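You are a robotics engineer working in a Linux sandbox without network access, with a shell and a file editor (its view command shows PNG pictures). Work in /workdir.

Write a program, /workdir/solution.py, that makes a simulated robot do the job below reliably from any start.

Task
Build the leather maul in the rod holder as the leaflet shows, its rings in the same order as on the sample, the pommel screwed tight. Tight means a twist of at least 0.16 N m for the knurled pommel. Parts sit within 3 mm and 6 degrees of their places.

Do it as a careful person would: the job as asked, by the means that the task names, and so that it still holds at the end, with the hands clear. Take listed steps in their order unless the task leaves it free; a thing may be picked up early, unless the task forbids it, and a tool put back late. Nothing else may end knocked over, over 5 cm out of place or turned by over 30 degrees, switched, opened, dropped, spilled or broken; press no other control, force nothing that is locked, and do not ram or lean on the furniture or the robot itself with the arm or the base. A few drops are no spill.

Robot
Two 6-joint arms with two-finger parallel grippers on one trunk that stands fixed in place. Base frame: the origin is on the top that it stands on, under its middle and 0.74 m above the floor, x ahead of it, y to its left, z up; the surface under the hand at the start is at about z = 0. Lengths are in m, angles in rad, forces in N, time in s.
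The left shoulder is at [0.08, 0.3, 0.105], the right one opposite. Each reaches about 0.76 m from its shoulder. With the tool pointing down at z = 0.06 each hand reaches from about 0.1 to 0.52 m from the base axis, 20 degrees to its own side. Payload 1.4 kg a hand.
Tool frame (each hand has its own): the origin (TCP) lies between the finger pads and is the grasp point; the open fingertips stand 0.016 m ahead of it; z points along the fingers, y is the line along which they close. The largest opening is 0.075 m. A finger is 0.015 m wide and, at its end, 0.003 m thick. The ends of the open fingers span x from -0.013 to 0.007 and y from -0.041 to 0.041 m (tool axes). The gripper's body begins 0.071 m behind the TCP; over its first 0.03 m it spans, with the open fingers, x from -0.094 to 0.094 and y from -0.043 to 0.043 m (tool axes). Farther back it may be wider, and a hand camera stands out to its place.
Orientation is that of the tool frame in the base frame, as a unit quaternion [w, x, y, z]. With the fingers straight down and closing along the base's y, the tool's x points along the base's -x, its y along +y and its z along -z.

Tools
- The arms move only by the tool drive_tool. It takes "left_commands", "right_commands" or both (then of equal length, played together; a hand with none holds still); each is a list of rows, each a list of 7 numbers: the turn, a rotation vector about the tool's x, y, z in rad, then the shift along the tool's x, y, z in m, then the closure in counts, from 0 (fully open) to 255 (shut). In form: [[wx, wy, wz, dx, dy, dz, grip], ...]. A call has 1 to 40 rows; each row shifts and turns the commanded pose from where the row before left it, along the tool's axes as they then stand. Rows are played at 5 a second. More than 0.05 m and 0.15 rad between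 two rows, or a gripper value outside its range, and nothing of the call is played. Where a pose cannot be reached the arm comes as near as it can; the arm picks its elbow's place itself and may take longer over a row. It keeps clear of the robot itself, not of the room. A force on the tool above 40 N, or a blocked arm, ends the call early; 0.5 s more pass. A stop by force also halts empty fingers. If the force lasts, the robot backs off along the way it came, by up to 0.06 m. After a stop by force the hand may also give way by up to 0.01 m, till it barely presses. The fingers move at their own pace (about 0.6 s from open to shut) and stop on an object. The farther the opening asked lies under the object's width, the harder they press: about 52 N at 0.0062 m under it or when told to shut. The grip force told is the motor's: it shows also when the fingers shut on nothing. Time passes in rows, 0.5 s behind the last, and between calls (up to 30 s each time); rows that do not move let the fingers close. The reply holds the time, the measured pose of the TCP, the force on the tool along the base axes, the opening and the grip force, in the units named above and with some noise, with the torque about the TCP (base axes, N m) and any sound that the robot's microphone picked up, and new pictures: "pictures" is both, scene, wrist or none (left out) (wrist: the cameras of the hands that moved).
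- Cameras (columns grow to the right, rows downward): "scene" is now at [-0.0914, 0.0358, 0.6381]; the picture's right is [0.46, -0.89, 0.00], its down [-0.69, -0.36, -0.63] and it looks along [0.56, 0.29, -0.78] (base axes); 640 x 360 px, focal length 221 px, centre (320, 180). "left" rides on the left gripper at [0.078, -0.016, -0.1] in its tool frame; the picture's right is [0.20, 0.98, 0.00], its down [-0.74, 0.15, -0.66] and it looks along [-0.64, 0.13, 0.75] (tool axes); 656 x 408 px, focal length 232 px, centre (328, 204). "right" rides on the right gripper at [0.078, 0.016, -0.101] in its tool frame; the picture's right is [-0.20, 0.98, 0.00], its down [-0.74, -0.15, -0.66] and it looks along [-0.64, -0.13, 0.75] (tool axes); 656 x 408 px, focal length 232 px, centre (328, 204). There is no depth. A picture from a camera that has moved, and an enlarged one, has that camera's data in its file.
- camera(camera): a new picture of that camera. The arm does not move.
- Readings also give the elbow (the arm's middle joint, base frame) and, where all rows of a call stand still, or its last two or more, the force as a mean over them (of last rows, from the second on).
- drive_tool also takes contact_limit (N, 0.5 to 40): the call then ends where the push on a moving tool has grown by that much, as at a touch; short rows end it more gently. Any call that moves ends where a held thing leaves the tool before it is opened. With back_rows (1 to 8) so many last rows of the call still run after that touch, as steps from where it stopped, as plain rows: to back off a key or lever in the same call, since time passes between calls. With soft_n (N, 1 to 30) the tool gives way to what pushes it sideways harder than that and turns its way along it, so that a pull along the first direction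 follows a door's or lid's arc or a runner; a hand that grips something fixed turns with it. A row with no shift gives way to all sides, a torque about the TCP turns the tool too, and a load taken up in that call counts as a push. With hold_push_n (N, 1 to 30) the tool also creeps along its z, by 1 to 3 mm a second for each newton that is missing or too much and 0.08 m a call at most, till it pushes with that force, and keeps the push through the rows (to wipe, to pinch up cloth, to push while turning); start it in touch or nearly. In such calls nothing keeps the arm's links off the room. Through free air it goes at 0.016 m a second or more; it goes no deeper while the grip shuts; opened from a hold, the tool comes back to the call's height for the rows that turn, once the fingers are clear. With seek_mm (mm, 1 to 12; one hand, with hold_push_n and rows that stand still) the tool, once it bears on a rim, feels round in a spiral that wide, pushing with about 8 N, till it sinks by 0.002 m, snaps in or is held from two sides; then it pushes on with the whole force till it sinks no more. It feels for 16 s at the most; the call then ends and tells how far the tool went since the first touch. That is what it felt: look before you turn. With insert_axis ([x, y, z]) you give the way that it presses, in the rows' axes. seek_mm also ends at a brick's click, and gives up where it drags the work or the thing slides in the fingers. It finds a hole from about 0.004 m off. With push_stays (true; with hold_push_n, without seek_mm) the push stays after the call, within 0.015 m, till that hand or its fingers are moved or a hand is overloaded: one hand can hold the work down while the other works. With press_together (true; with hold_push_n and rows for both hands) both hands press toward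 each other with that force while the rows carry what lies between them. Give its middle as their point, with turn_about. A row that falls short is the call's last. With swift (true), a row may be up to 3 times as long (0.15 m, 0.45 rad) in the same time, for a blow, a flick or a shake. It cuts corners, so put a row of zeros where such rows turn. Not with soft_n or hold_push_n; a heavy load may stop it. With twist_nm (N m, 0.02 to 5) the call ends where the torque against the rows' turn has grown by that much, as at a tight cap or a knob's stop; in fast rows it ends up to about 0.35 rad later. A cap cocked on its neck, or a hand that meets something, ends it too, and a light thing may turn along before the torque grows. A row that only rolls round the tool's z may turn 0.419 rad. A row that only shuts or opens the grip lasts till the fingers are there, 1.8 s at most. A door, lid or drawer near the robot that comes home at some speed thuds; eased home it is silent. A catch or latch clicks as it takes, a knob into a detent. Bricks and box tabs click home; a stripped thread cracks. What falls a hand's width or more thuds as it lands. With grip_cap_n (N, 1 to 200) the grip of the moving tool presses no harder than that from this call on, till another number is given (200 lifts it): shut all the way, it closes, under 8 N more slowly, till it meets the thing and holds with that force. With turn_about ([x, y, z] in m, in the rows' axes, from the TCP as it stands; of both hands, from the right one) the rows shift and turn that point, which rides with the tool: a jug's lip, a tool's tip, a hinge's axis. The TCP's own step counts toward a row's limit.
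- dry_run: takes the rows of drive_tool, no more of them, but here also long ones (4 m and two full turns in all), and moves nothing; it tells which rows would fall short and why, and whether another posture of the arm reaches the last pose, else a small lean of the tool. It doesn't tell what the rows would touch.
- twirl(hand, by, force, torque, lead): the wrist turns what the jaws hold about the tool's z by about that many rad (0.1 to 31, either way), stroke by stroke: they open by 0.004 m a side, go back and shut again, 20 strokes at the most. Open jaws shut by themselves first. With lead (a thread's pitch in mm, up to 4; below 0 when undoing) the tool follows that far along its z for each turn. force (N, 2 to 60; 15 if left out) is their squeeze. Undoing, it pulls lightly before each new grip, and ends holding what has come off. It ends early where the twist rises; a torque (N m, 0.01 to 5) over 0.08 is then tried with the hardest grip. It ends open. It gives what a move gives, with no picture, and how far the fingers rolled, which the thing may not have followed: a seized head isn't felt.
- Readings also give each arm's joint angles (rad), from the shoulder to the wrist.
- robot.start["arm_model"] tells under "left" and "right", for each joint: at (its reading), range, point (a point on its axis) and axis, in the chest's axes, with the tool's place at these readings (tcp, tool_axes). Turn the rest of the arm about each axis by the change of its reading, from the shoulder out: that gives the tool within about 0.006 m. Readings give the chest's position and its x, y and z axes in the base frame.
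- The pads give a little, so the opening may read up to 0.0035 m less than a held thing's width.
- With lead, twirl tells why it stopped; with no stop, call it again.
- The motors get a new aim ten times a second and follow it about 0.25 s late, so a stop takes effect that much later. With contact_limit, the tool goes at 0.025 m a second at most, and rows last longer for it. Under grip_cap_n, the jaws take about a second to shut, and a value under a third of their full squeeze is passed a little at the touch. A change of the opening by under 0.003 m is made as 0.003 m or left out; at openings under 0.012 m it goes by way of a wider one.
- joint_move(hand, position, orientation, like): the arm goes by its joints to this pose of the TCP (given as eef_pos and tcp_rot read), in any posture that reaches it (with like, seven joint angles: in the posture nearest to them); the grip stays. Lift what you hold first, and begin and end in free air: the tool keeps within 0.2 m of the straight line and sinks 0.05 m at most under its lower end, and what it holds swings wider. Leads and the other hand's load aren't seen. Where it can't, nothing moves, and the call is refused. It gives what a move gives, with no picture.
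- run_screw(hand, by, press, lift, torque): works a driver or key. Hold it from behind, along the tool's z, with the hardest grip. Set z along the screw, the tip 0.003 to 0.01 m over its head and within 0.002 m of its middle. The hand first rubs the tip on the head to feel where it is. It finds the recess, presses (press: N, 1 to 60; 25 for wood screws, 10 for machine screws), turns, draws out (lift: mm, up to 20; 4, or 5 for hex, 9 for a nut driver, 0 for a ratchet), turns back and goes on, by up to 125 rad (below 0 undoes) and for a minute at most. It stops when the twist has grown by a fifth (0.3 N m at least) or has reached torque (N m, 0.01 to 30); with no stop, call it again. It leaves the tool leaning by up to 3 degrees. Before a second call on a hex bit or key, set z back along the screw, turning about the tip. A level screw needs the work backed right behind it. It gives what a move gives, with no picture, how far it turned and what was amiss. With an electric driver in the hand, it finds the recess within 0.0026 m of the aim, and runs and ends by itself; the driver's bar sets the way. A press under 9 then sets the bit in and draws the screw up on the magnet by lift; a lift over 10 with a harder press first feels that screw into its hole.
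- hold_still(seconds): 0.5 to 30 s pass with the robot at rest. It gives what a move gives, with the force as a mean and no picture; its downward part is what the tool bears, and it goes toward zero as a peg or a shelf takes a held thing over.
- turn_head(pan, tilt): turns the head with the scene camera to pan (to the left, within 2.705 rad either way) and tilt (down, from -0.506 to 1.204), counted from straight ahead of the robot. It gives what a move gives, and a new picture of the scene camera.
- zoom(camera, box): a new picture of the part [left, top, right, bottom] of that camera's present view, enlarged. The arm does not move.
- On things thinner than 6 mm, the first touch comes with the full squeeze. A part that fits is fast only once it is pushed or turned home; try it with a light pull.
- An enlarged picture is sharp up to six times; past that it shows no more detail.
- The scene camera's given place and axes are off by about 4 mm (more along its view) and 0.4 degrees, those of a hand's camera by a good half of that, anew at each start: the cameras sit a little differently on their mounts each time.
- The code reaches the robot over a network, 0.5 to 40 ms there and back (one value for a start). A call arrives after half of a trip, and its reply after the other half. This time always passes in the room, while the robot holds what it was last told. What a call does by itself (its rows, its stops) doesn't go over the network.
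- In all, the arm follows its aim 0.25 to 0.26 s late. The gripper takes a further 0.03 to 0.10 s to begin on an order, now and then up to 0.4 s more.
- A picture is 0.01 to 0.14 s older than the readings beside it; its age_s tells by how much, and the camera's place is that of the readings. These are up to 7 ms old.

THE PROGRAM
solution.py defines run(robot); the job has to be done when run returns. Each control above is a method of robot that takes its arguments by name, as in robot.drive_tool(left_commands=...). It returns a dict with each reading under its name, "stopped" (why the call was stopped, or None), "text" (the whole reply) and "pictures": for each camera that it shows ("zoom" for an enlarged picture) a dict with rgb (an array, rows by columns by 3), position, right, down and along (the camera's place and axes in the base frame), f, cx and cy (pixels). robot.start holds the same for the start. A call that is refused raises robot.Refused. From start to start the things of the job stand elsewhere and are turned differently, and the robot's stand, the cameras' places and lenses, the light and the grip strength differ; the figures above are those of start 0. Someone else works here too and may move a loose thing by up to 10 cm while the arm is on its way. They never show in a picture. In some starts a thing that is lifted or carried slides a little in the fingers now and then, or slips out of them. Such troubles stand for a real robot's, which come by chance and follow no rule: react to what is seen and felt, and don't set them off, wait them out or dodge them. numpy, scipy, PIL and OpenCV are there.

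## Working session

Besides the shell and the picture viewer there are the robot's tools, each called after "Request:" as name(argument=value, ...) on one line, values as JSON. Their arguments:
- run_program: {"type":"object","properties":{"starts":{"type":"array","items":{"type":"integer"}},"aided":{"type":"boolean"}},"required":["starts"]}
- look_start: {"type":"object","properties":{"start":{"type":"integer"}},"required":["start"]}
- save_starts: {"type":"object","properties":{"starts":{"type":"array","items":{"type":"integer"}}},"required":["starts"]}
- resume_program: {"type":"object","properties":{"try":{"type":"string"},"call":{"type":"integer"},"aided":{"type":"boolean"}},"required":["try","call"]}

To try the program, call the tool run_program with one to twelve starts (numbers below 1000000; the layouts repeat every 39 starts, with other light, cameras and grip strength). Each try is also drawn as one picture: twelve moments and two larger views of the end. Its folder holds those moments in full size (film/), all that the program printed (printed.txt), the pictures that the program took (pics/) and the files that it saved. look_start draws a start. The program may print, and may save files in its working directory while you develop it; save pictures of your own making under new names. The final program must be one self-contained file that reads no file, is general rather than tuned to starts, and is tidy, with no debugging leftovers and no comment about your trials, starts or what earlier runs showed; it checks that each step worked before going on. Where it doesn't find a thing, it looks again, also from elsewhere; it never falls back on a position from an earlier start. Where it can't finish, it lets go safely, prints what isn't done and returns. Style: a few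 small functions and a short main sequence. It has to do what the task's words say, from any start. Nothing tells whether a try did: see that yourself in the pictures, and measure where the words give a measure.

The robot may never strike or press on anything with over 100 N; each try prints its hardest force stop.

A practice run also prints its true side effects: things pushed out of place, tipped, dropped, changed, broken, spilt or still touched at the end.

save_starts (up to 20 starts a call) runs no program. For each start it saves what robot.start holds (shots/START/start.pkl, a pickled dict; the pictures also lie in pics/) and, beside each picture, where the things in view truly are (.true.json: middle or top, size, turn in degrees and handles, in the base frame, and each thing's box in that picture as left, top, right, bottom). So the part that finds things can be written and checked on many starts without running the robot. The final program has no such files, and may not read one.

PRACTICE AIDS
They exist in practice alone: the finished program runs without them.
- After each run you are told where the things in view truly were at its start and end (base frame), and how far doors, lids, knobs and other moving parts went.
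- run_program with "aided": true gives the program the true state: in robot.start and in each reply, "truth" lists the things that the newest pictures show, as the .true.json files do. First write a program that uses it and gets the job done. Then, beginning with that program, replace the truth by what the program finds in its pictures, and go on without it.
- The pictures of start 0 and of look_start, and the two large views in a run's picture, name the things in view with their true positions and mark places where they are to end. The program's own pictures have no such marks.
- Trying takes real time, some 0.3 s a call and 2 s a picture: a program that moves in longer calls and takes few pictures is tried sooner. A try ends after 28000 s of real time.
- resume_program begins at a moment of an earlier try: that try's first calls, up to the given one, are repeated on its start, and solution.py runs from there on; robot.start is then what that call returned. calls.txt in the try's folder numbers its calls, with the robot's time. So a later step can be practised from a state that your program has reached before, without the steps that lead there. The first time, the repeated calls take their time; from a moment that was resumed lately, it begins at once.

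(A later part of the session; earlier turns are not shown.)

```bash
cd /workdir; cat src/40_survey.py src/50_bench.py
```

```text
# ---------------------------------------------------------------- finding things on the bench

LEVEL = .015
PEG = .0105


def overhead(pictures):
    """A view straight down, a pixel to the mm, pieced from a wide picture and enlargements of it."""
    eye, size = pictures[0].pose.p, (1700, 800)
    view = dict(position=eye, right=[0, -1, 0], down=[-1, 0, 0], along=[0, 0, -1],
                f=(eye[2] - LEVEL) / MM, cx=(.85 - eye[1]) / MM, cy=(.75 - eye[0]) / MM)
    axes = np.transpose([view["right"], view["down"], view["along"]])

    def lens(f, cx, cy):
        return np.array([[f, 0, cx - .5], [0, f, cy - .5], [0, 0, 1]])

    layers = []
    for picture in pictures:
        warp = lens(picture.f, *picture.centre) @ picture.pose.R.T @ axes @ np.linalg.inv(lens(view["f"], view["cx"], view["cy"]))
        margin = np.minimum.outer(*(np.bartlett(n) * n for n in picture.size[::-1]))
        layer = np.dstack([picture.rgb, margin]).astype("f4")
        ahead = np.add.outer(warp[2, 1] * np.arange(size[1]), warp[2, 0] * np.arange(size[0])) + warp[2, 2] > 0
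        layers.append(cv2.warpPerspective(layer, warp, size, flags=cv2.INTER_LINEAR | cv2.WARP_INVERSE_MAP) * ahead[..., None])
    wide = layers[0][..., :3]
    total, weight = wide * 1e-3, np.full(wide.shape, 1e-3)
    for layer in layers[1:]:
        shown, margin = layer[..., 3] > 4, np.maximum(layer[..., 3:] - 4, 0)
        total += layer[..., :3] * margin * wide[shown].sum(0) / (layer[shown, :3].sum(0) + 1)
        weight += margin
    return Picture(dict(view, rgb=total / weight))


def tint(rgb, wood):
    """Colour against the wood's, as logarithms: red to green, green to blue, and a third of the lightness."""
    return np.log((rgb + 8) / (wood + 8)) @ np.float32([[1, 0, 0], [-1, 1, 1 / 3], [0, -1, 0]])


class Scan:
    """The edges and colours in an overhead view, from which each thing is wiped once it is found."""

    def __init__(self, view, wood):
        image = cv2.GaussianBlur(view.lab, (0, 0), 1)
        right, down = (cv2.Sobel(image, -1, k, 1 - k, scale=.125) for k in (1, 0))
        directions = ((down - 1j * right) ** 2).sum(2) / ((right ** 2 + down ** 2).sum(2) + 1.5)
        self.edges = [(directions * np.exp(-k * np.pi / 4 * 1j)).real.clip(0).astype("f4") for k in range(8)]
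        self.view, self.colours = view, tint(cv2.blur(view.rgb.astype("f4"), (3, 3)), wood).astype("f4")
        self.open, self.covers = (view.rgb.max(2) > 0).astype("u1"), []

    def patch(self, points):
        hull = cv2.convexHull(self.view.project(points).clip(-1e4, 1e4).astype("i4"))
        return cv2.fillConvexPoly(np.zeros_like(self.open), hull, 1)

    def wipe(self, thing):
        self.covers.append((thing.kind.shape, thing.pose))
        for solid in thing.kind.shape:
            self.open[cv2.dilate(self.patch(thing.pose @ solid.corners()), np.ones((5, 5))) > 0] = 0

    def wipe_arm(self, arm):
        points, radii, _ = arm.body(arm.q, arm.opening)
        for point, radius in zip(points[0], radii):
            if point[2] < self.view.pose.p[2] - .1:
                self.open[self.patch(point + .9 * radius * circle(np.arange(16) * .39)) > 0] = 0

    def areas(self, mask):
        """The pixels of a mask's two largest areas."""
        mask = cv2.morphologyEx(mask * self.open, cv2.MORPH_OPEN, np.ones((9, 9)))
        labels = ndimage.label(cv2.dilate(mask, np.ones((25, 25))))[0] * mask
        return [np.argwhere(labels == k)[:, ::-1] for k in np.argsort(-np.bincount(labels[labels > 0], minlength=3))[:2]]

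    def search(self, kind, attitudes, step=.004):
        """Poses all over the bench at which a kind's outline lies on edges of its colour, with their scores, the best first."""
        tinted = (kind.off_colour(self.colours) < .12).astype("u1") if kind.tints else self.open
        mask = self.open * cv2.dilate(cv2.erode(tinted, np.ones((2, 2))), np.ones((8, 8)))
        edges = np.array([cv2.dilate(way * mask, cv2.getStructuringElement(cv2.MORPH_ELLIPSE, (5, 5))) for way in self.edges])
        cells, offsets = np.mgrid[.05:.7:.2, -.7:.8:.2].transpose(1, 2, 0), np.arange(-.1, .0999, step)
        scores = np.zeros((len(attitudes), cells.shape[0], len(offsets), cells.shape[1], len(offsets)))
        for k, i, j in np.ndindex(len(attitudes), *cells.shape[:2]):
            pose = attitudes[k] + np.r_[cells[i, j], 0]
            points, along = outline(self.view, kind.shape, pose, (), border=-200)
            pixels = self.view.project((pose @ points)[:, None] + offsets[:, None] * FLAT).clip(0, self.view.size - 1).astype(int)
            ways = np.round(np.arctan2(along[:, 1], along[:, 0]) * 8 / np.pi).astype(int) % 8
            scores[k, i, :, j] = edges[ways[:, None, None], pixels[:, :, None, 1], pixels[:, None, :, 0]].sum(0) / max(len(ways), 50)
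        scores = scores.reshape(len(attitudes), len(cells) * len(offsets), -1)
        best = cv2.GaussianBlur(scores.max(0), (3, 3), .5)
        spots = np.argwhere(best == ndimage.maximum_filter(best, 7))
        return [(best[i, j], attitudes[scores[:, i, j].argmax()] + np.r_[cells[0, 0] - .1 + [i * step, j * step], 0])
                for i, j in spots[np.argsort(-best[tuple(spots.T)])[:kind.count + 4]]]

    def fixture(self, kind, guesses, spin, shift=.004):
        """The best match for a thing that stands flat on the bench."""
        pose, quality = max((fit(self.view, kind.shape, pose, shift * FLAT, 0, spin) for pose in guesses), key=lambda pair: pair[1])
        if quality < .2:
            raise Trouble(f"the {kind.name} is not in sight")
        return Thing(kind, pose, quality=quality)


def headings(first, last, step, pose=Pose(np.zeros(3))):
    return [pose.turned(turn(UP * yaw * DEG), np.zeros(3)) for yaw in range(first, last, step)]


def box(name, low, high):
    low, high = np.array(low), np.array(high)
    return Thing(Kind(name, [Slab(*(high - low) / MM)]), Pose(np.r_[(low + high)[:2] / 2, low[2]]))


def find_top(scan):
    """The wooden top, from its far left corner."""
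    wooden = cv2.erode((norm(scan.colours * [1, 1, .3]) < .08).astype("u1"), np.ones((5, 5)))
    corner = scan.view.spot(np.array([np.argmax(wooden.mean(0) > .12), np.argmax(wooden.mean(1) > .05)]) - 2, 0)
    return box("bench", corner - [.9, 1.16, .1], corner)


def find_leaflet(scan, top):
    paper = (scan.colours[..., 2] > 0) & (scan.colours[..., 1] < -.07)
    pixels = scan.areas(cv2.dilate(paper * scan.patch(top.corners), np.ones((5, 5))))[0]
    if len(pixels) < 20000:
        raise Trouble("the leaflet is not in sight")
    left, right = (scan.view.spot(pixels[(pixels @ [side, 2]).argmax()] - [2 * side, 2], 0) for side in (-1, 1))
    R = align(np.array([0., 1., 0.]), left - right) @ turn([0, -60 * DEG, 0])
    return Thing(LEAFLET, Pose((left + right) / 2 + R[:, 0] * .152, R))


def find_mats(scan):
    for pixels in scan.areas(norm((scan.colours - [.025, -.06, -.11]) * [1, 1.2, .5]) < .055):
        if len(pixels) > 10000:
            middle = scan.view.spot((pixels.min(0) + pixels.max(0)) / 2, MAT.height) * FLAT
            guesses = [pose + middle + shift for pose in headings(-4, 5, 4) for shift in .014 * circle(np.arange(4) * np.pi / 2)]
            yield scan.fixture(MAT, guesses, .03, .01)


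def find_fixtures(scan, top):
    leaflet = find_leaflet(scan, top)
    scan.wipe(leaflet)
    holder = scan.fixture(HOLDER, [pose for _, pose in scan.search(HOLDER, headings(-45, 45, 15))], .06)
    socket = scan.fixture(Kind("socket", SOCKET), [holder.pose @ pose for pose in headings(0, 60, 30)], .02, .001)
    holder.pose.R = holder.pose.R @ turn(UP * np.pi / 2 * (np.cos(6 * turn_vector(holder.pose.R.T @ socket.pose.R)[2]) < 0))
    scan.wipe(holder)
    sample = scan.fixture(SAMPLE, [pose for _, pose in scan.search(SAMPLE, headings(0, 1, 1))], 0)
    scan.wipe(sample)
    pedestal = scan.fixture(PEDESTAL, [pose + sample.pose.p for pose in headings(-45, 45, 15)], .1)
    return [holder, sample, leaflet, pedestal, *find_mats(scan)]


def ground(fixed, points):
    """The height of the bench, or of a mat or a plate, under some points."""
    return np.max([thing.kind.shape[0].height * MM * (thing.distance(points * FLAT + UP * MM) < 0)
                   for thing in fixed if thing.kind in (MAT, HOLDER, PEDESTAL)], 0)


def resting(fixed, kind, place):
    """How a round thing can rest at a place: flat, or leaning on an edge."""
    around, radius = circle(np.arange(36) * np.pi / 18), kind.shape[0].r[0]
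    heights = ground(fixed, place + radius * around)
    step, share = heights.max(), np.mean(heights > 0)
    levels = [step] * int(share > .35) + [0] * int(share < .25)
    poses = [Pose(place * FLAT + UP * (level + PEG * (kind is WASHER))) for level in levels]
    if 0 < share < .75:
        slope = np.arcsin(min(step / radius / (1 + max(np.cos(np.pi * share), 0)), .7))
        poses.append(Pose(place * FLAT + UP * radius * np.sin(slope), turn(np.cross(unit(heights @ around), UP) * slope)))
    return poses


def settle(scan, fixed, kind, guess):
    """Fits a part where a search has seen it, resting on whatever is there."""
    view, rim, fits = scan.view, UP * min(kind.height, .015), []
    pixel = view.project(guess @ rim)
    for pose in resting(fixed, kind, guess.p):
        pose += view.spot(pixel, (pose @ rim)[2]) - pose @ rim
        fits.append(fit(view, kind.shape, pose, .003 * FLAT, .12 * (pose.axis[2] < 1)))
    if max(quality for _, quality in fits) < .6:
        fits.append(fit(view, kind.shape, guess, .003 * FLAT, .15))
    pose, quality = max(fits, key=lambda pair: pair[1] + .05 * (pair[0].axis[2] == 1))
    face = pose @ (rim + circle(np.arange(24) * .26) * kind.radius * .8)
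    colour = np.median(sample(scan.colours, view.project(face)), 0)
    return Thing(kind, pose, colour, quality - max(kind.off_colour(colour) - .07, 0) * 2)


def find_round(scan, fixed, wanted):
    """The round things that lie flat or lean on an edge."""
    attitudes = [Pose(UP * .007)] + headings(0, 360, 90, Pose(UP * .007, turn([.42, 0, 0])))
    hits = [(score, kind, pose) for kind in wanted for score, pose in scan.search(kind, attitudes)]
    found = []
    for part in sorted((settle(scan, fixed, kind, pose) for score, kind, pose in hits if score > .42), key=lambda part: -part.quality):
        if part.quality > .33 and all(norm(part.middle - other.middle) > .025 for other in found):
            found.append(part)
    return found


def lying(low, high, step):
    """Attitudes of a thing on its side that rests on two of its rims (radius, height)."""
    R = turn([0, np.pi / 2 + np.arctan2(low[0] - high[0], high[1] - low[1]), 0])
    return headings(0, 360, step, Pose(-UP * (R @ [low[0], 0, low[1]])[2], R))


def find_rod(scan, fixed):
    """The rod, standing or else lying."""
    view, fits = scan.view, []
    for _, pose in scan.search(ROD, [Pose(UP * .004)])[:3]:
        foot = view.spot(view.project(pose.p), ground(fixed, pose.p + .01 * circle(np.arange(6))).max())
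        fits += [fit(view, ROD.shape, Pose(foot, turn(UP * spin)), .003 * FLAT, .005, .1) for spin in (0, .5)]
    if max(quality for _, quality in fits) < .5:
        head = Kind("head", ROD.shape[1:2] + [Solid([(5, 15), (5, 70)])], STEEL)
        for _, pose in scan.search(head, lying((.026, .015), (.005, .226), 10))[:3]:
            fits += [fit(view, ROD.shape, Pose(pose.p, pose.R @ turn(UP * spin)), leeway(pose.p - view.pose.p, .003, .003), .06, .15, scan.covers)
                     for spin in (0, .5)]
    pose, quality = max(fits, key=lambda pair: pair[1])
    return [Thing(ROD, pose, quality=quality)] * (quality > .3)


def photograph(robot):
    """A wide picture of the bench and enlargements of all its parts."""
    wide = Picture(robot.turn_head(pan=0., tilt=1.)["pictures"]["scene"])
    spots = np.array([(x, y, 0) for x in (.15, .46) for y in (.52, .175, -.175, -.52)])
    return [wide] + [enlarge(robot, "scene", wide, wide.project(spot), (wide.pose.inverse @ spot)[2] * 1050 / wide.f) for spot in spots]


def find_room(top, holder):
    """The walls at the bench's far and left edges, and the shelf that overhangs its right side."""
    (x, y, _), (front, middle, _) = top.corners.max(0), holder.pose.p
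    return [box("back wall", (x + .01, -2, 0), (2, 2, 2)), box("left wall", (-1, y, 0), (2, 2, 2)),
            box("shelf", (front + .165, -2, .39), (2, middle - .22, 1))]


def leather(colour):
    return min(LEATHERS, key=lambda name: unlike(colour, LEATHERS[name]))


def band_colour(picture, wood, pose, height):
    """The colour of a stack of rings at some height."""
    eye = pose.inverse @ picture.pose.p
    points = circle(np.arctan2(eye[1], eye[0]) + np.linspace(-.7, .7, 15)) * RING.radius + UP * height
    return np.median(tint(sample(picture.rgb.astype("f4"), picture.project(pose @ points)), wood), 0)


def exposure(picture, wide):
    """How much brighter an enlargement is than the picture that it is cut from."""
    pixels = np.mgrid[.1:.9:20j, .1:.9:20j].reshape(2, -1).T * picture.size
    points = picture.pose @ np.c_[pixels - picture.centre, np.full(len(pixels), picture.f)]
    return np.mean(sample(picture.rgb.astype("f4"), pixels), 0) / np.mean(sample(wide.rgb.astype("f4"), wide.project(points)), 0)


def ring_order(robot, wide, wood, pose):
    """The leathers of the sample's rings, from the bottom up."""
    picture = enlarge(robot, "scene", wide, wide.project(pose @ (UP * .17)), min(1200 / wide.f, 6))
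    pose, quality = fit(picture, SAMPLE.shape, pose, .003 * FLAT)
    if quality < .25:
        raise Trouble("the sample's rings cannot be made out")
    heights = SAMPLE.shape[2].z[0] + (np.arange(RING.count) + .5) * RING.height
    return [leather(band_colour(picture, wood * exposure(picture, wide), pose, height)) for height in heights]


# ---------------------------------------------------------------- what stands where, and ways round it

HOVER = .055


class Bench:
    """Both arms and all that is known to stand round them."""

    def __init__(self, robot):
        self.robot, self.arms = robot, [Arm(robot, hand) for hand in ("left", "right")]
        self.fixed, self.loose, self.built, self.empty = [], [], [], []
        self.setbacks, self.random = 0, np.random.default_rng(0)

    def whim(self):
        """A chance cost, so that a step that has failed is tried in another way."""
        return self.random.random() * min(self.setbacks, 3)

    def other(self, arm):
        return self.arms[arm is self.arms[0]]

    def survey(self):
        """Looks at the whole bench from the head, with the arms out of the way."""
        for arm in self.arms:
            self.travel(arm, PARKED)
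        pictures = photograph(self.robot)
        self.wide, view = pictures[0], overhead(pictures)
        self.wood = np.median(view.rgb[550:700, 700:1000], (0, 1))
        scan = Scan(view, self.wood)
        if not self.built:
            self.top, self.fixed = find_top(scan), []
            self.blind(scan)
            fixtures = find_fixtures(scan, self.top)
            self.holder, self.sample = fixtures[:2]
            self.fixed = [self.top, *fixtures, *find_room(self.top, self.holder), POST, *PLATES]
        self.loose = []
        for thing in self.spot(scan, [kind for kind in (*PARTS, STAND) if self.missing(kind)]):
            self.loose += [thing] * bool(self.missing(thing.kind))

    def look_around(self, kind):
        """Looks for a kind of part with the hands' cameras, and pauses after each view."""
        for (swing, roll), arm in itertools.product(((45, -90), (0, -90), (-45, 90), (0, 90), (-60, -90), (90, 90)), self.arms):
            side = np.sign(arm.pivots[0, 1]) * DEG
            R = pointing(swing * side, 35 * DEG) @ turn(UP * roll * side)
            q = arm.solve(Pose(arm.pivots[0] * FLAT + .2 * circle(swing * side) + UP * .28, R))
            if self.gaps(arm, q, WIDEST, None, self.obstacles(arm, parked=True)).min() > .02:
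                self.travel(arm, q)
                wide = Picture(self.robot.camera(camera=arm.hand)["pictures"][arm.hand])
                view = overhead([wide] + [enlarge(self.robot, arm.hand, wide, wide.size * k, 1.9) for k in np.ndindex(2, 2)])
                spots = np.mgrid[0:.5:.01, -.7:.7:.01, 0:1].reshape(3, -1).T
                colours = sample(view.rgb.astype("f4"), view.project(spots[(self.top.distance(spots) < MM) & (ground(self.fixed, spots) == 0)]))
                scan = Scan(view, np.median(colours[colours.min(1) > 0], 0))
                for thing in self.spot(scan, [kind]):
                    apart = all(other.distance(thing.middle) > .025 for other in self.loose if other.kind is kind)
                    self.loose += [thing] * (apart and thing.quality > .5)
                yield

    def blind(self, scan):
        """Wipes what is not loose from a scan."""
        corners = self.top.corners[:4]
        scan.open &= scan.patch(np.vstack([corners, corners + [.3, 0, 0]]))
        for arm in self.arms:
            scan.wipe_arm(arm)
        for thing in [POST, *PLATES, *self.built, *(thing for thing in self.fixed if thing.kind in (SAMPLE, LEAFLET))]:
            scan.wipe(thing)

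    def spot(self, scan, kinds):
        """The things of some kinds in a scan, the most certain first; less certain where a hand has found nothing."""
        self.blind(scan)
        seen = find_round(scan, self.fixed, [kind for kind in kinds if kind is not ROD])
        seen += find_rod(scan, self.fixed) if ROD in kinds else []
        for thing in seen:
            thing.quality -= .2 * sum(norm(thing.middle - place) < .015 for place in self.empty)
        return sorted((thing for thing in seen if thing.quality > .3), key=lambda thing: -thing.quality)

    def missing(self, kind):
        return kind.count - sum(thing.kind is kind for thing in self.loose + self.built)

    def gaps(self, arm, qs, opening, held, things):
        """For some postures, how far the arm stays from each thing, and last from itself."""
        points, radii, links = arm.body(qs, opening, held)
        gaps = [(thing.distance(points[:, links > 0]) - radii[links > 0]).min(1) for thing in things]
        near, far = links < 2, links > 2
        own = norm(points[:, near, None] - points[:, None, far]) - radii[near, None] - radii[far]
        wrist = ((points[:, links == 4][:, 0] - arm.pivots[0]) * circle((np.atleast_2d(qs)[:, 0]) * arm.axes[0, 2])).sum(1)
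        return np.array(gaps + [np.minimum(own.min((1, 2)) + .009, wrist - .055)])

    def obstacles(self, arm, parked=False):
        """All that an arm must keep off, with the other arm as it stands or as it would be parked."""
        other = self.other(arm)
        return self.fixed + self.loose + self.built + [other.balls(PARKED if parked else other.q)]

    def clear(self, arm, postures, things):
        """Whether a way through some postures keeps a margin, which may shrink toward its ends."""
        qs = np.vstack([np.linspace(a, b, int(span(a, b) / .02) + 2) for a, b in zip(postures, postures[1:])])
        gaps = self.gaps(arm, qs, max(arm.opening, arm.width), arm.held, things)
        along = np.r_[0, np.cumsum(span(qs[1:], qs[:-1]))]
        ramps = np.minimum(gaps[:, :1] + .12 * along, gaps[:, -1:] + .12 * (along[-1] - along))
        return (gaps >= np.minimum(ramps - .003, .025)).all()

    def route(self, arm, goal, things):
        """Postures that lead to a goal: straight, or by way of one or two others."""
        if self.clear(arm, [arm.q, goal], things):
            return [goal]
        random = np.random.default_rng(0)
        ways = arm.q + np.sort(random.random((600, 2, 1)), 1) * (goal - arm.q)
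        ways += random.normal(size=(600, 2, 6)) * [.3, .4, .4, .4, .3, .4] * random.random((600, 1, 1)) * 1.5
        ways[:300, 1] = ways[:300, 0]
        ways = ways.clip(arm.range[:, 0] + .06, arm.range[:, 1] - .06)
        free = self.gaps(arm, ways.reshape(-1, 6), max(arm.opening, arm.width), arm.held, things).min(0) > .025
        ways = [[arm.q, *way, goal] for way in ways[free.reshape(-1, 2).all(1)]] + [[arm.q, PARKED, PARKED, goal]]
        ways.sort(key=lambda way: sum(map(span, way, way[1:])))
        return next((way[1:] for way in ways if self.clear(arm, way, things)), None)

    def travel(self, arm, goal):
        """Moves an arm to a posture; the other one gives way if need be."""
        if goal is None:
            raise Trouble("a pose is out of reach")
        if span(arm.q, goal) < .025:
            return
        things = self.obstacles(arm)
        crowded = self.gaps(arm, goal, WIDEST, arm.held, things[-1:])[0, 0] < .05 and span(self.other(arm).q, PARKED) > .025
        way = None if crowded else self.route(arm, goal, things)
        if way is None and goal is not PARKED:
            self.travel(self.other(arm), PARKED)
            way = self.route(arm, goal, self.obstacles(arm))
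        if way is None:
            raise Trouble(f"the {arm.hand} arm has no free way")
        arm.bear(goal)
        arm.follow([q for a, b in zip([arm.q] + way, way) if span(a, b) for q in arm.sweep(a, b)])

    def reaches(self, arm, place, hold, lifts, things, step=15):
        """The tool's poses round a place's axis at which it holds a thing there, with their costs, the best first."""
        poses = [place @ spin @ hold.pose.inverse for spin in headings(0, 360, step)]
        ways = [(pose, [pose + UP * lift for lift in lifts] + [pose + standoff(hold.kind, pose)]) for pose in poses]
        found = [(pose, [arm.solve(stop, 4 * DEG) for stop in way]) for pose, way in ways if arm.solve(way[0]) is not None]
        found = [(pose, qs) for pose, qs in found if all(q is not None for q in qs)]
        if not found:
            return []
        qs = np.array([qs for _, qs in found])
        gaps = self.gaps(arm, qs.reshape(-1, 6), gape(hold.kind), None, things).reshape(-1, *qs.shape[:2]).min(2)
        below = [isinstance(thing, Thing) and thing.corners[:, 2].max() < place.p[2] + .002 for thing in things] + [False]
        room = gaps[~np.array(below)].min(0)
        strain = (((qs - arm.range.mean(1)) / np.ptp(arm.range, axis=1) * 2) ** 4)[..., 1:].sum(2).max(1)
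        costs = strain + 2 * (1 - room / .02).clip(0) ** 2 + .2 * abs(qs[:, 0, 5])
        return sorted(((cost, pose) for cost, (pose, _), gap in zip(costs, found, gaps.min(0)) if gap > 0), key=lambda pair: pair[0])


def gape(kind):
    return min(2 * kind.waist + .026, WIDEST)


def standoff(kind, pose):
    """The way back from a pose at which the fingers are round a part."""
    return -pose.axis * .07 if kind is ROD else UP * HOVER


def span(a, b):
    """About how far the hand goes between two postures."""
    return norm((b - a) * [.45, .45, .35, .25, .2, .12])
```

```bash
cd /workdir; cat src/55_plan.py src/60_pick.py src/70_fit.py
```

```text
# ---------------------------------------------------------------- choosing a hand and a grip

SEAT = .021
PROTRUSION = .066
CORNER = np.array([.008, 0, .016])
BITES = {DISC: (2, 6), COLLAR: (0, 2), RING: (0, 3), WASHER: (-3, 0), POMMEL: (4, 8)}


def holds(kind):
    """Ways to hold a kind of part, as its pose in the tool's frame, with their costs."""
    if kind is ROD:
        for lean, height in [*itertools.product((62, 68, 76, 86, 100, 116), (.066, .056, .078, .1)), (53, .14), (45, .155)]:
            R = pointing(0, lean * DEG)
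            yield abs(height - .066) * 20 + abs(lean - 62) / 30, Thing(kind, Pose(UP * height - R @ [0, 0, .004], R).inverse)
        return
    for lean, bite in itertools.product((35, 29, 40, 45, 15, 0, -15, -28, -38), BITES[kind]):
        R = pointing(0, lean * DEG)
        corner = np.array([-.002 * np.sign(lean), 0, bite * MM])
        yield abs(lean - 35) / 15 + (bite != BITES[kind][0]), Thing(kind, Pose(corner - R @ (CORNER * [np.sign(lean), 0, 1]), R).inverse)


def next_seat(bench):
    """Where the next part comes to rest."""
    height = SEAT + ROD.shape[1].z[-1] + sum(part.kind.height for part in bench.built[1:]) if bench.built else SEAT
    return bench.holder.pose + UP * height


def tip_of(bench):
    return Pose(bench.holder.pose.p + UP * (SEAT + ROD.height))


def plunge(bench):
    """How far down the rod a hand can bring the next part."""
    return min(tip_of(bench).p[2] - next_seat(bench).p[2], PROTRUSION) - .009


def stations(bench, arm, hold, step=15):
    """The tool's poses at which a held part stands in the socket or on the rod's tip."""
    things = [thing for thing in bench.obstacles(arm, parked=True) if thing not in bench.built[:1]]
    if hold.kind is ROD:
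        arm.view.pose = arm.mount
        in_sight = arm.view.shows(arm.view.project(hold.pose @ (-UP * .008)))
        return bench.reaches(arm, next_seat(bench), hold, (0, HOVER), things, step) if in_sight else []
    return bench.reaches(arm, tip_of(bench), hold, (0, -plunge(bench)), things, step)


def picks(bench, part, ways):
    """Ways (cost, arm, hold) to hold a part, each with the best pose of the tool to pick it up so; the best first."""
    found = []
    for cost, arm, hold in ways:
        things = [thing for thing in bench.obstacles(arm, parked=True) if thing is not part]
        if norm((part.pose.p - arm.pivots[0]) * FLAT) < .75:
            options = bench.reaches(arm, part.pose, hold, (.004, .025, HOVER), things)
            found += [(cost + extra, arm, hold, pose) for extra, pose in options[:1]]
    return sorted(found, key=lambda pick: pick[0])


def serving(bench, kind):
    """The ways (cost, arm, hold) in which a kind of part can be brought to its place."""
    least = {ROD: 5, POMMEL: 2}.get(kind, 1)
    ways = [(cost, arm, hold, stations(bench, arm, hold)) for arm in bench.arms for cost, hold in holds(kind)]
    return [(cost + found[least - 1][0], arm, hold) for cost, arm, hold, found in ways if len(found) >= least]


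def free_places(bench, part):
    """Free, level places at which a part could stand."""
    spots = np.mgrid[.12:.5:.03, -.6:.7:.03, 0:1].reshape(3, -1).T
    spots[:, 2] = ground(bench.fixed, spots)
    others = [other for other in bench.fixed + bench.loose + bench.built if other is not part and other.kind is not MAT]
    for spot in spots:
        rim = spot + circle(np.arange(12) * np.pi / 6) * (part.kind.radius + .015)
        line = spot + np.linspace(0, UP * part.kind.height, 8)
        room = min(other.distance(line).min() for other in others if other is not bench.top) - part.kind.radius
        if np.ptp(ground(bench.fixed, rim)) == 0 and room > .025 and bench.top.distance(rim * FLAT).max() < MM:
            yield spot, room


def set_down(bench, part, arm, hold, then):
    """Where to stand a part so that it can be picked up in one of some ways: the part as it would be, and the tool's pose."""
    things, arms = [thing for thing in bench.obstacles(arm, parked=True) if thing is not part], {arm, *(way[1] for way in then[:1])}

    def awkward(place):
        return sum((norm((place[0] - other.pivots[0]) * FLAT) - .36) ** 2 for other in arms) - min(place[1], .06) / 4

    for spot, _ in sorted(free_places(bench, part), key=awkward)[:40]:
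        thing = Thing(part.kind, Pose(spot), part.colour)
        options = bench.reaches(arm, thing.pose, hold, (.01, HOVER), things)
        if options and (not then or picks(bench, thing, then[:4])):
            return thing, options[0][1]


def watch_posture(bench, arm):
    """A posture from which an arm's camera sees the rod's tip across the other hand's line of sight."""
    tip, things, worker = tip_of(bench).p, bench.obstacles(arm), bench.other(arm)
    line, spots = unit(worker.pose.axis * FLAT), tip + .02 * circle(np.arange(4) * np.pi / 2)
    options = []
    for swing, radius, yaw in itertools.product(range(-90, 91, 15), (.2, .27, .34), (0, -25, 25, -50, 50)):
        heading = arm.bearing(tip) + swing * DEG
        pose = Pose(arm.pivots[0] * FLAT + radius * circle(heading) + UP * .32, pointing(heading + yaw * DEG, 50 * DEG))
        eye, q = pose @ arm.mount, arm.solve(pose, 4 * DEG)
        right, down, along = eye.inverse @ tip
        if q is not None and norm(pose.p - tip) > .15 and abs(right) < .9 * along and .1 * along < -down < .6 * along:
            cost = abs(unit((tip - eye.p) * FLAT) @ line) + 2 * norm(tip - eye.p) + radius + .2 * span(arm.q, q) + abs(yaw) / 300
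            options.append((cost, q, eye.p))
    for _, q, eye in sorted(options, key=lambda option: option[0]):
        if bench.gaps(arm, q, WIDEST, None, things).min() > .025 and things[-1].distance(arm.forward(q).p) > .09:
            if not things[-1].hides(spots, eye).any() and bench.gaps(arm, q, WIDEST, None, things[-1:])[0, 0] > .06:
                return q


# ---------------------------------------------------------------- picking up and putting down

def slack(across, height, tilt=.02, spin=.1):
    return np.array([across * MM, across * MM, height * MM, tilt, tilt, spin])


def mate(hold, near, place):
    """The tool's pose, close to another, at which what it holds stands at a place."""
    R = align(near.R @ hold.pose.axis, place.axis) @ near.R
    return Pose(place.p - R @ hold.pose.p, R)


def rise(arm):
    """Draws a hand up and back from where it starts, over the standing rod and under the shelf."""
    steps = [(0, .15, 5), (0, .215, 21), (0, .3, 42)] if arm.hand == "left" else [(0, .125, 25), (.05, .2, 38), (.07, .3, 45)]
    arm.drive([Pose(arm.pose.p * FLAT + [-back, 0, height], pointing(0, lean * DEG)) for back, height, lean in steps])
    arm.follow(arm.sweep(arm.q, PARKED))


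def locate(bench, arm, part, shift, tilt, zoom):
    """The pose of a loose part as the hand's camera sees it."""
    if part.kind is ROD:
        picture, shape = arm.look(part.pose @ (UP * .055), zoom / 2), ROD.shape[1:]
    else:
        picture, shape = arm.look(part.middle, zoom), part.kind.shape
    pose, quality = fit(picture, shape, part.pose, shift, tilt, covers=[arm.fingers()])
    if quality < .4:
        bench.empty.append(part.middle)
        raise Trouble(f"the {part.kind.name} is not where it was")
    return pose


def way_out(bench, arm):
    """Straight up, or else low along the rod's length if it lies under something."""
    lift, back = arm.pose + UP * HOVER, -(arm.pose @ arm.held.pose).axis * FLAT * .13
    tall = [thing for thing in bench.fixed if thing.kind in (LEAFLET, SAMPLE)]
    corners = np.vstack([Thing(arm.held.kind, pose @ arm.held.pose).corners for pose in (lift, arm.pose + UP * HOVER / 2)])
    if min(thing.distance(corners).min() for thing in tall) < .01 and arm.held.kind is ROD:
        return [arm.pose + UP * .02, arm.pose + UP * .03 + back, lift + back]
    return [lift]


def pick(bench, part, arm, hold, pose):
    """Finds a part with the hand's camera, grips it and lifts it."""
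    away = standoff(part.kind, pose)
    arm.opening = gape(part.kind)
    bench.travel(arm, arm.solve(pose + away))
    seen = Thing(part.kind, locate(bench, arm, part, leeway(UP, .007, .011), .07, 2.5), part.colour)
    if norm(seen.middle - part.middle) > .032:
        raise Trouble(f"the {part.kind.name} has been moved")
    arm.glide([mate(hold, pose, seen.pose) + away * share for share in (.85, .4)], .02)
    seen.pose = locate(bench, arm, seen, .003, .03, 3.5)
    goal = mate(hold, pose, seen.pose)
    arm.glide([goal + away * .33, goal + away * .1], .008)
    arm.nudge(goal + UP * .003, hold.pose @ (UP * norm(hold.pose.p)), slack(1.2, 1.5, .03), 3)
    arm.glide([goal + UP * -.002], .004)
    arm.jaws(0, grip_cap_n=200)
    bench.loose.remove(part)
    arm.held = Thing(part.kind, hold.pose, part.colour)
    check_grip(arm)
    arm.bear(arm.q)
    arm.glide(way_out(bench, arm), .015)
    check_grip(arm)


def check_grip(arm):
    if not arm.holds():
        raise Trouble(f"the {arm.held.kind.name} is not in the fingers")


def measure_rod(arm):
    """Measures how the rod and its hexagon sit in the fingers."""
    guess = arm.pose @ arm.held.pose
    picture = arm.look(guess @ (UP * .03), 2)
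    fits = [fit(picture, ROD.shape, guess @ spin, .004, .05, .12, [arm.fingers()]) for spin in headings(0, 60, 15)]
    pose, quality = max(fits, key=lambda pair: pair[1])
    if quality < .4:
        raise Trouble("the rod cannot be made out in the fingers")
    arm.held.pose = arm.pose.inverse @ pose


def release(arm):
    """Opens the fingers and draws them clear of what they held."""
    kind = arm.held.kind
    arm.jaws(gape(kind))
    arm.held = None
    arm.bear(arm.q)
    arm.glide([arm.pose + standoff(kind, arm.pose)], .02)


def put_down(bench, arm, then=()):
    """Stands what a hand holds on a free place."""
    if arm.held.kind is ROD:
        measure_rod(arm)
    found = set_down(bench, arm.held, arm, arm.held, then)
    if not found:
        raise Trouble(f"there is no place for the {arm.held.kind.name}")
    thing, pose = found
    bench.travel(arm, arm.solve(pose + UP * HOVER))
    arm.glide([pose + UP * .015])
    arm.nudge(pose + UP * .013, np.zeros(3), slack(4, 3, .015), 2)
    arm.glide([pose + UP * -.004], .003)
    release(arm)
    bench.loose.append(thing)


def fetch(bench, parts, ways):
    """Picks up one of some parts in one of some ways, if need be after bringing it within reach. Gives the arm."""
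    def best(ways):
        options = [(cost + 3 * max(.6 - part.quality, 0) + bench.whim(), part, *rest) for part in parts for cost, *rest in picks(bench, part, ways)]
        return [option[1:] for option in sorted(options, key=lambda option: option[0])]

    if not best(ways):
        relays = best([(cost, arm, hold) for arm in bench.arms for cost, hold in holds(parts[0].kind)])
        relay = next((relay for relay in relays[:8] if set_down(bench, *relay[:3], ways)), None)
        if relay is None:
            raise Trouble(f"the {parts[0].kind.name} is out of reach")
        pick(bench, *relay)
        put_down(bench, relay[1], ways)
        parts = bench.loose[-1:]
    for part, arm, hold, pose in best(ways)[:1]:
        pick(bench, part, arm, hold, pose)
        return arm
    raise Trouble(f"the {parts[0].kind.name} is out of reach")


# ---------------------------------------------------------------- putting the maul together

def seat_rod(bench, arm):
    """Stands the rod with its hexagon in the holder's socket."""
    measure_rod(arm)
    options = stations(bench, arm, arm.held, 60)
    if not options:
        raise Trouble("the rod's hexagon cannot be turned to the socket")
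    spin = bench.holder.pose.R.T @ options[0][1].R @ arm.held.pose.R
    holder, foot, boss = bench.holder.pose, arm.held.pose.p, HOLDER.height

    def above(height):
        return holder @ Pose(UP * height, spin) @ arm.held.pose.inverse

    bench.travel(arm, arm.solve(above(SEAT + HOVER)))
    arm.glide([above(boss + .022)])
    for height, doubt, zoom in ((.006, .007, 1.6), (.003, .002, 2), (.003, .001, 2), (.003, .001, 2)):
        holder, miss = see_socket(arm, holder, doubt, zoom)
        if norm(miss * FLAT) < .0008 and miss[2] < boss + .005:
            break
        arm.nudge(above(boss + height), foot, slack(.5, 1.5, .02, .02))
    still = [[0, 0, 0, 0, 0, 0, 255]] * 3
    arm.read(bench.robot.drive_tool(**{arm.hand + "_commands": still}, hold_push_n=5, seek_mm=3, insert_axis=(-arm.held.pose.axis).tolist()))
    arm.jump(arm.pose)
    check_grip(arm)
    if see_socket(arm, holder, .002, 2)[1][2] > SEAT + .005:
        arm.glide([arm.pose + UP * .03])
        raise Trouble("the rod has not gone into the socket")
    release(arm)


def see_socket(arm, holder, doubt, zoom):
    """The holder as the hand's camera sees it, and where the rod's foot is from there."""
    rod = arm.pose @ arm.held.pose
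    picture, boss = arm.look(rod.p, zoom), [(HOLDER.shape[1:], holder)]
    rod, quality = fit(picture, ROD.shape, rod, .0015, .02, .03, [arm.fingers(), *boss])
    holder, sure = fit(picture, HOLDER.shape + SOCKET, holder, doubt, 8 * doubt, 8 * doubt, [(ROD.shape, rod)])
    if min(quality, sure) < .35:
        raise Trouble("the rod or the holder is not where it was")
    arm.held.pose = arm.pose.inverse @ rod
    return holder, holder.inverse @ rod.p


class Aim:
    """The rod's tip as the hand that brings a part to it sees it, with its distance checked from the side by the other hand."""

    def __init__(self, bench, arm):
        self.arm, self.watcher, self.tip = arm, bench.other(arm), tip_of(bench)
        self.stack = [Solid([(part.kind.radius / MM, ((part.pose.p - self.tip.p)[2] + z) / MM) for z in (0, part.kind.height)])
                      for part in bench.built[1:][-4:]]
        self.side = None

    def look(self, doubt, zoom=3.5):
        """Measures anew, and gives the held part's place from the tip."""
        arm, shape, first = self.arm, self.arm.held.kind.shape, self.side is None
        check_grip(arm)
        part, fingers = arm.pose @ arm.held.pose, arm.fingers()
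        spire, stack = (TIP + self.stack, []) if first else (TIP, [(self.stack, self.tip)] * bool(self.stack))
        picture = arm.look((part.p + self.tip.p) / 2, zoom)
        part, quality = fit(picture, shape, part, .004 if first else .0015, .1 if first else .03, covers=[fingers])
        tip, sure = fit(picture, spire, self.tip, doubt, 7 * doubt, covers=[(shape, part), fingers, *stack])
        if min(quality, sure) < .35:
            raise Trouble(f"the {arm.held.kind.name} or the rod's tip cannot be made out")
        arm.held.pose, ray = arm.pose.inverse @ part, unit(tip.p - picture.pose.p)
        self.tip = part @ self.from_side(part, tip, ray, spire, stack)
        return self.tip.inverse @ part.p

    def from_side(self, part, tip, ray, spire, stack):
        """The tip's pose from the part, with what the own camera cannot tell along its ray taken from the side."""
        shape, first = self.arm.held.kind.shape, self.side is None
        side = self.side or Pose(tip.p)
        picture = self.watcher.look(side.p, 3.5 if first else 6)
        across, frame = unit(side.p - picture.pose.p), side @ tip.inverse
        covers = [(covered, frame @ pose) for covered, pose in ((shape, part), self.arm.fingers(), *stack)]
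        self.side, sure = fit(picture, spire, side, leeway(across, 0, .014 if first else .002), .05 if first else .015, covers=covers)
        frame = self.side @ tip.inverse
        shift = np.transpose([frame.R @ ray * .002, across * .005, UP * .0002])
        seen, quality = fit(picture, shape, frame @ part, shift, (0, .03), covers=[(self.arm.fingers()[0], frame @ self.arm.pose)])
        if min(quality, sure) < .35:
            raise Trouble("the rod's tip cannot be made out from the side")
        self.side += shift[:, 1] * np.linalg.solve(shift, seen.p - frame @ part.p)[1]
        return seen.inverse @ self.side

    def pose(self, height):
        return mate(self.arm.held, self.station, self.tip + self.tip.axis * height)

    def approach(self, bench, station):
        """Carries the part to just over the tip."""
        self.station = station
        bench.travel(self.arm, self.arm.solve(self.pose(.04)))
        bench.travel(self.watcher, watch_posture(bench, self.watcher))
        self.look(.008, 2.2)
        self.arm.glide([self.pose(.03), self.pose(.012)])

    def enter(self):
        """Centres the part over the tip and lowers it on."""
        arm = self.arm
        for _ in range(3):
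            for doubt in (.002, .001, .001, .001, .001):
                miss = self.look(doubt)
                if norm(miss * FLAT) < .0007 and miss[2] < .005:
                    break
                arm.nudge(self.pose(.003), arm.held.pose.p, slack(.4, 1))
            arm.nudge(self.pose(-.003), arm.held.pose.p, slack(.4, 1, .05), 1)
            arm.glide([self.pose(-.009)], .004)
            miss = self.look(.001)
            if norm(miss * FLAT) < .002 and miss[2] < -.0035:
                return
            arm.glide([arm.pose + UP * (.008 - miss[2])], .006)
        raise Trouble(f"the {arm.held.kind.name} does not go onto the rod")


def thread(bench, arm):
    """Puts a part on the rod and lets it slide home."""
    options = stations(bench, arm, arm.held)
    if not options:
        raise Trouble("the rod's tip is out of reach")
    aim = Aim(bench, arm)
    aim.approach(bench, options[0][1])
    aim.enter()
    arm.glide([aim.pose(0) + UP * -plunge(bench)], .01)
    release(arm)
    arm.glide([aim.pose(.04)], .025)
```

```bash
cd /workdir; cat dev/main1.py dev/main2.py dev/dbg.py dev/u2.py dev/v.py dev/ed.py dev/f1.py; cat dev/all.sh; ls runs/032_start165; cat runs/032_start165/calls.txt | head -90
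```

```text
import time,pickle,base64
_fit=fit;_T=[0];LOGPIC=[True]
def _name(shape):
    for k in(*PARTS,HOLDER,SAMPLE):
        if shape[0] is k.shape[0] or k is ROD and shape[0] is k.shape[1]: return k.name[-6:]
    return 'tip' if shape[0] is TIP[0] else '?'
def fit(picture,shape,guess,shift,tilt=0.,spin=0.,covers=()):
    pose,q=_fit(picture,shape,guess,shift,tilt,spin,covers)
    if picture.size[0]<1000:
        if not hasattr(picture,'items'): picture.items=[];_N[0]+=1;picture.n=_N[0]
        picture.items.append((shape,pose,*covers));n=_N[0];_N[0]=picture.n-1;show(picture,*picture.items[-3:]);_N[0]=n
        print('   fit',picture.n,_name(shape),'q%.2f'%q,'d',(pose.p-guess.p)*1e3,'tilt %.1f'%(angle(pose.axis,guess.axis)/DEG),'abs',pose.axis[:2]/DEG)
    return pose,q
def trace(cls,name,fmt=None):
    f=getattr(cls,name) if cls else globals()[name]
    def g(*a,**k):
        r=f(*a,**k);print(' ',name,'#%d'%CALLS[0],fmt(a,r) if fmt else '');return r
    setattr(cls,name,g) if cls else globals().__setitem__(name,g)
CALLS=[0]
class Count:
    def __init__(s,r): s.r=r;s.start=r.start;s.Refused=r.Refused
    def __getattr__(s,n):
        def f(**k):
            r=getattr(s.r,n)(**k);CALLS[0]+=1
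            N=[l for l in notes(r) if l and not l.startswith(('stops so far','picture','camera','zoom')) and 'joints allow' not in l]
            if N and n not in('zoom','camera','turn_head'): print('  NOTE #%d'%CALLS[0],n,N)
            return r
        return f
trace(Aim,'look',lambda a,r:('miss',r*1e3,'held',a[0].arm.held.pose.p*1e3))
trace(Arm,'nudge',lambda a,r:(a[1]@a[2]-a[0].pose@a[2])*1e3)
trace(Arm,'glide',lambda a,r:((a[1][-1].p-a[0].pose.p)*1e3,a[0].reply[a[0].hand+'_ft_force']))
trace(Arm,'jaws',lambda a,r:a[0].width)
trace(Bench,'travel',lambda a,r:(a[1].hand,(a[1].forward(a[2]).p-a[1].pose.p)*1e3))
trace(None,'see_socket',lambda a,r:r[1]*1e3)
def dump(b,name):
    f=lambda L:[(t.kind.name,t.pose.p,t.pose.R,t.colour,t.quality) for t in L]
    w=b.wide;pickle.dump(dict(fixed=f(b.fixed[1:-6]),loose=f(b.loose),built=f(b.built),far=b.top.corners.max(0),wood=b.wood,order=getattr(b,'order',None),
        wide=dict(rgb=w.rgb[:,:,:]*0,f=w.f,cx=w.centre[0],cy=w.centre[1],position=w.pose.p,right=w.pose.R[:,0],down=w.pose.R[:,1],along=w.pose.R[:,2])),open(name,'wb'))
def run(robot):
    robot=Count(robot);b=Bench(robot);t0=time.time()
    for a in b.arms: rise(a)
    b.survey();b.order=ring_order(robot,b.wide,b.wood,b.sample.pose)
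    steps=[(ROD,None)]+[(DISC,None)]*5+[(COLLAR,None)]+[(RING,l) for l in b.order]+[(WASHER,None)]
    for k,(kind,le) in enumerate(steps):
        print('STEP',k,kind.name,le,'call',CALLS[0],'t %.0f'%(time.time()-t0));dump(b,'state%02d.pkl'%k)
        parts=[p for p in b.loose if p.kind is kind and(le is None or leather(p.colour)==le)]
        arm=fetch(b,parts,sorted(serving(b,kind),key=lambda w:w[0]))
        part=Thing(kind,next_seat(b),arm.held.colour)
        (seat_rod if kind is ROD else thread)(b,arm)
        b.built.append(part);enlarge(robot,'scene',b.wide,b.wide.project(part.middle),6)
    print('STEP',18,'call',CALLS[0],'t %.0f'%(time.time()-t0));dump(b,'state18.pkl')


np.set_printoptions(precision=2, suppress=True, linewidth=170)
def notes(r): return [l for l in r["text"].split("\n") if not l.startswith(("left_","right_","chest","head","time","left joints","right joints"))]
def thing(T,n): return [(t['centre']) for t in T if n in t['name']]
_N=[0]
def show(pic,*items):
    im=np.clip(pic.rgb[:,:,::-1]*1.3,0,255).astype('u1').copy();lab=cv2.GaussianBlur(pic.lab,(0,0),1)
    for shape,pose,*covers in items:
        P,t=outline(pic,shape,pose,covers)
        if len(P)==0: continue
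        at=pic.project(pose@P);off,cl=nearest_edges(lab,at,t,2)
        for u,o,c in zip(at,off,cl): cv2.circle(im,tuple(int(v) for v in u),1,(0,255,0) if c>.3 and abs(o)<1.2 else (0,0,255),-1)
    _N[0]+=1;cv2.imwrite('dbg%03d.jpg'%_N[0],im);return _N[0]
def resumed(robot):
    robot.start.setdefault('pictures',{})
    for h in('left','right'):
        if h not in robot.start['pictures']: robot.start['pictures'][h]=robot.camera(camera=h)['pictures'][h]
import sys,json,glob,pickle,os
sys.path.insert(0,'/workdir/dev')
for f in sorted(glob.glob('/workdir/src/[0-8]*.py')): exec(compile(open(f).read(),f,'exec'))
np.set_printoptions(precision=2,suppress=True,linewidth=170)
def loadpic(f):
    p=json.load(open(f[:-4]+'.json'));p['rgb']=cv2.imread(f)[:,:,::-1].copy();o=Picture(p);o.file=f;return o
def onplane(pic,uv,z):
    d=pic.ray(np.array(uv,float));return pic.pose.p+d*(z-pic.pose.p[2])/d[2]
def canvas(pic,g=1.3): return np.clip(pic.rgb[:,:,::-1]*g,0,255).astype('u1').copy()
def draw(im,pic,shape,pose,covers=()):
    P,t=outline(pic,shape,pose,covers)
    if len(P)==0: return im
    at=pic.project(pose@P);off,cl=nearest_edges(cv2.GaussianBlur(pic.lab,(0,0),1),at,t,2)
    for u,o,c in zip(at,off,cl): cv2.circle(im,tuple(int(v) for v in u),1,(0,255,0) if c>.3 and abs(o)<1.2 else (0,0,255),-1)
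    return im
def grid(ims,cols,scale=1,out='/tmp/m.png'):
    h=max(i.shape[0] for i in ims);w=max(i.shape[1] for i in ims)
    M=np.zeros((h*((len(ims)+cols-1)//cols),w*cols,3),'u1')
    for k,i in enumerate(ims): M[k//cols*h:k//cols*h+i.shape[0],k%cols*w:k%cols*w+i.shape[1]]=i
    cv2.imwrite(out,cv2.resize(M,None,fx=scale,fy=scale,interpolation=cv2.INTER_AREA if scale<1 else cv2.INTER_CUBIC))
class Stub:
    def __init__(s,n):
        s.start=pickle.load(open(f'/workdir/shots/{n}/start.pkl','rb'))
def arms_of(n):
    r=Stub(n);return [Arm(r,h) for h in('left','right')]
def survey_dir(n): return (glob.glob(f'/workdir/runs/029_start{156+n}')+glob.glob(f'/workdir/runs/0[12][0129]_start{117+n}')+glob.glob(f'/workdir/runs/018_start{n}'))[0]
def tiles_of(n): return [loadpic(f) for f in sorted(glob.glob(survey_dir(n)+'/pics/*zoom.png'))]
def truth_of(n):
    T=pickle.load(open(survey_dir(n)+'/truth.pkl','rb'))[0];o=[]
    for f in glob.glob(f'/workdir/shots/{n}/pics/*.true.json'):
        j=json.load(open(f));T=T+(j if isinstance(j,list) else j.get('things',[]))
    for t in T:
        if 'centre' in t and not any(u['name']==t['name'] and norm(np.subtract(u['centre'],t['centre']))<.012 for u in o): o.append(t)
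    return o
def wide_of(n): return loadpic(sorted(glob.glob(survey_dir(n)+'/pics/*scene.png'))[-1])
def view_of(n,_c={}):
    if not _c: _c.update(pickle.load(open('/tmp/views.pkl','rb')))
    return Picture(_c[n])
def crop(im,u,r=70,s=1.5,text=''):
    u=np.array(u).astype(int)+r;c=cv2.resize(cv2.copyMakeBorder(im,r,r,r,r,0)[max(u[1]-r,0):u[1]+r,max(u[0]-r,0):u[0]+r],None,fx=s,fy=s)
    cv2.putText(c,text,(2,14),0,.45,(255,255,0),1);return c
def scan_of(n):
    v=view_of(n);return Scan(v,np.median(v.rgb[550:700,700:1000],(0,1)).astype('f4'))
def parked_arms(n):
    A=arms_of(n)
    for a,q in zip(A,pickle.load(open(survey_dir(n)+'/truth.pkl','rb'))[1]): a.q=q;a.pose=a.told=a.forward(q)
    return A
KINDS={k.name:k for k in(ROD,DISC,COLLAR,RING,WASHER,POMMEL,STAND,HOLDER,MAT,LEAFLET,SAMPLE,PEDESTAL)}
def saved(n):
    T,far=pickle.load(open(f'/tmp/fix{n}.pkl','rb'));return [Thing(KINDS[k],Pose(p,R),c,q) for k,p,R,q,c in T],far
def bench_of(n,rod=True):
    b=Bench(Stub(n));T,far=saved(n)
    for a in b.arms: a.q=PARKED.copy();a.pose=a.told=a.forward(a.q)
    b.top=box('bench',far-[.9,1.16,.1],far);b.holder,b.sample=T[:2];fx=[t for t in T if t.colour is None]
    b.fixed=[b.top,*fx,*find_room(b.top,b.holder),POST,*PLATES]
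    for t in T:
        if t.colour is not None and b.missing(t.kind): b.loose.append(t)
    if rod and n!=31: b.loose.append(Thing(ROD,Pose(*pickle.load(open(f'/tmp/rod{n}.pkl','rb')))))
    return b
import sys,cv2,glob,os,numpy as np
# usage: v.py cols scale run_start:n,n ...
cols,scale=int(sys.argv[1]),float(sys.argv[2]);ims=[]
for a in sys.argv[3:]:
    r,ns=a.split(':');r,st=r.split('_');d=glob.glob(f'/workdir/runs/{int(r):03d}_start{st}')[0]
    for n in ns.split(','):
        f=f'{d}/dbg{int(n):03d}.jpg' if n.isdigit() else glob.glob(f'{d}/pics/{int(n[1:]):03d}_*.png')[0]
        im=cv2.imread(f);cv2.putText(im,f'{st}:{n}',(4,20),0,.7,(255,255,0),2);ims.append(im)
M=np.zeros((408*((len(ims)+cols-1)//cols),656*cols,3),'u1')
for k,i in enumerate(ims): i=i[:408,:656];M[k//cols*408:k//cols*408+i.shape[0],k%cols*656:k%cols*656+i.shape[1]]=i
os.system('rm -f /tmp/m.png');cv2.imwrite('/tmp/m.png',cv2.resize(M,None,fx=scale,fy=scale,interpolation=cv2.INTER_AREA))
def edit(p,*pairs):
    p='/workdir/'+p;s=open(p).read()
    for a,b in pairs:
        assert s.count(a)==1,(p,a,s.count(a))
        s=s.replace(a,b)
    open(p,'w').write(s)
def cut(p,a,b,new):
    p='/workdir/'+p;s=open(p).read();assert s.count(a)==1,(a,s.count(a));i=s.index(a);j=s.index(b,i+1) if b else len(s)
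    open(p,'w').write(s[:i]+new+s[j:])
from u2 import *
import time
for n in map(int,sys.argv[1:]):
    t0=time.time();b=bench_of(n);o=['H%s'%b.holder.pose.p[:2]];W=set()
    for kind in PARTS:
        ways=sorted(serving(b,kind),key=lambda w:w[0]);s=kind.name[-3:]+':'
        if not ways: o.append(s+'NOSERVE');continue
        for part in [p for p in b.loose if p.kind is kind]:
            P=picks(b,part,ways)
            if P:
                c,a,h,p=P[0];s+=a.hand[0]
                if kind is not ROD:
                    a.pose=stations(b,a,h)[0][1]+UP*.04;a.q=a.solve(a.pose);w=b.other(a);q=watch_posture(b,w)
                    if q is None: s+='!'
                    else: e=(w.forward(q)@w.mount).p;d=tip_of(b).p-e;W.add('%s%d/%d'%(w.hand[0],round(angle(d*FLAT,a.pose.axis*FLAT)/DEG,-1),round(norm(d)*100,-1)))
                    a.q=PARKED.copy()
            else:
                P=picks(b,part,[(c,a,h) for a in b.arms for c,h in holds(kind)]);b.loose.remove(part)
                ok=any(next(set_downs(b,a,h,ways),None) for c,a,h,p in P[:4]);b.loose.append(part)
                s+=P[0][1].hand[0].upper() if ok else '(%s %s %d)'%('noplace' if P else 'nopick',part.pose.p,angle(part.pose.axis,UP)/DEG)
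            b.loose.remove(part)
            if kind is not POMMEL: b.built.append(Thing(kind,next_seat(b)))
        if not b.built: b.built.append(Thing(ROD,next_seat(b)))
        o.append(s)
    print(n,*o,*sorted(W),'%.0fs'%(time.time()-t0),flush=True)
export OMP_NUM_THREADS=1; (python $1 $(seq 0 19) > /tmp/a.txt 2>&1 &  python $1 $(seq 20 38) > /tmp/b.txt 2>&1; wait); cat /tmp/a.txt /tmp/b.txt | tr -s ' ' | tr -d ',' | sed 's/\b0\././g'
calls.txt
dbg001.jpg
dbg002.jpg
dbg003.jpg
dbg004.jpg
dbg005.jpg
dbg006.jpg
dbg007.jpg
dbg008.jpg
dbg009.jpg
dbg010.jpg
dbg011.jpg
dbg012.jpg
film
film.png
pics
printed.txt
solution.py
state00.pkl
state01.pkl
1 1.9 s drive_tool
2 6.0 s drive_tool
3 8.6 s drive_tool
4 12.7 s drive_tool
5 14.0 s turn_head
6 14.1 s zoom
7 14.1 s zoom
8 14.2 s zoom
9 14.2 s zoom
10 14.3 s zoom
11 14.3 s zoom
12 14.4 s zoom
13 14.4 s zoom
14 43.1 s zoom
15 48.3 s drive_tool
16 48.3 s zoom
17 50.3 s drive_tool
18 50.3 s zoom
19 52.4 s drive_tool
20 53.3 s drive_tool
21 54.3 s drive_tool
22 55.6 s drive_tool
23 56.7 s drive_tool
24 58.5 s drive_tool
25 58.5 s zoom
26 63.3 s drive_tool
27 64.7 s drive_tool
28 64.7 s zoom
29 66.1 s drive_tool
30 67.0 s drive_tool
31 68.0 s drive_tool
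32 68.0 s zoom
33 69.2 s drive_tool
34 70.1 s drive_tool
35 70.2 s zoom
36 74.8 s drive_tool
37 75.5 s joint_move
38 75.5 s zoom
39 76.7 s drive_tool
40 78.4 s drive_tool
41 78.5 s zoom
42 83.5 s drive_tool
43 83.5 s zoom
44 85.2 s drive_tool
45 85.2 s zoom
46 86.9 s drive_tool
47 87.8 s drive_tool
48 88.8 s drive_tool
49 89.7 s drive_tool
50 91.0 s drive_tool
51 92.5 s drive_tool
52 94.2 s drive_tool
53 99.0 s drive_tool
54 103.8 s drive_tool
55 103.8 s zoom
56 104.2 s zoom
```

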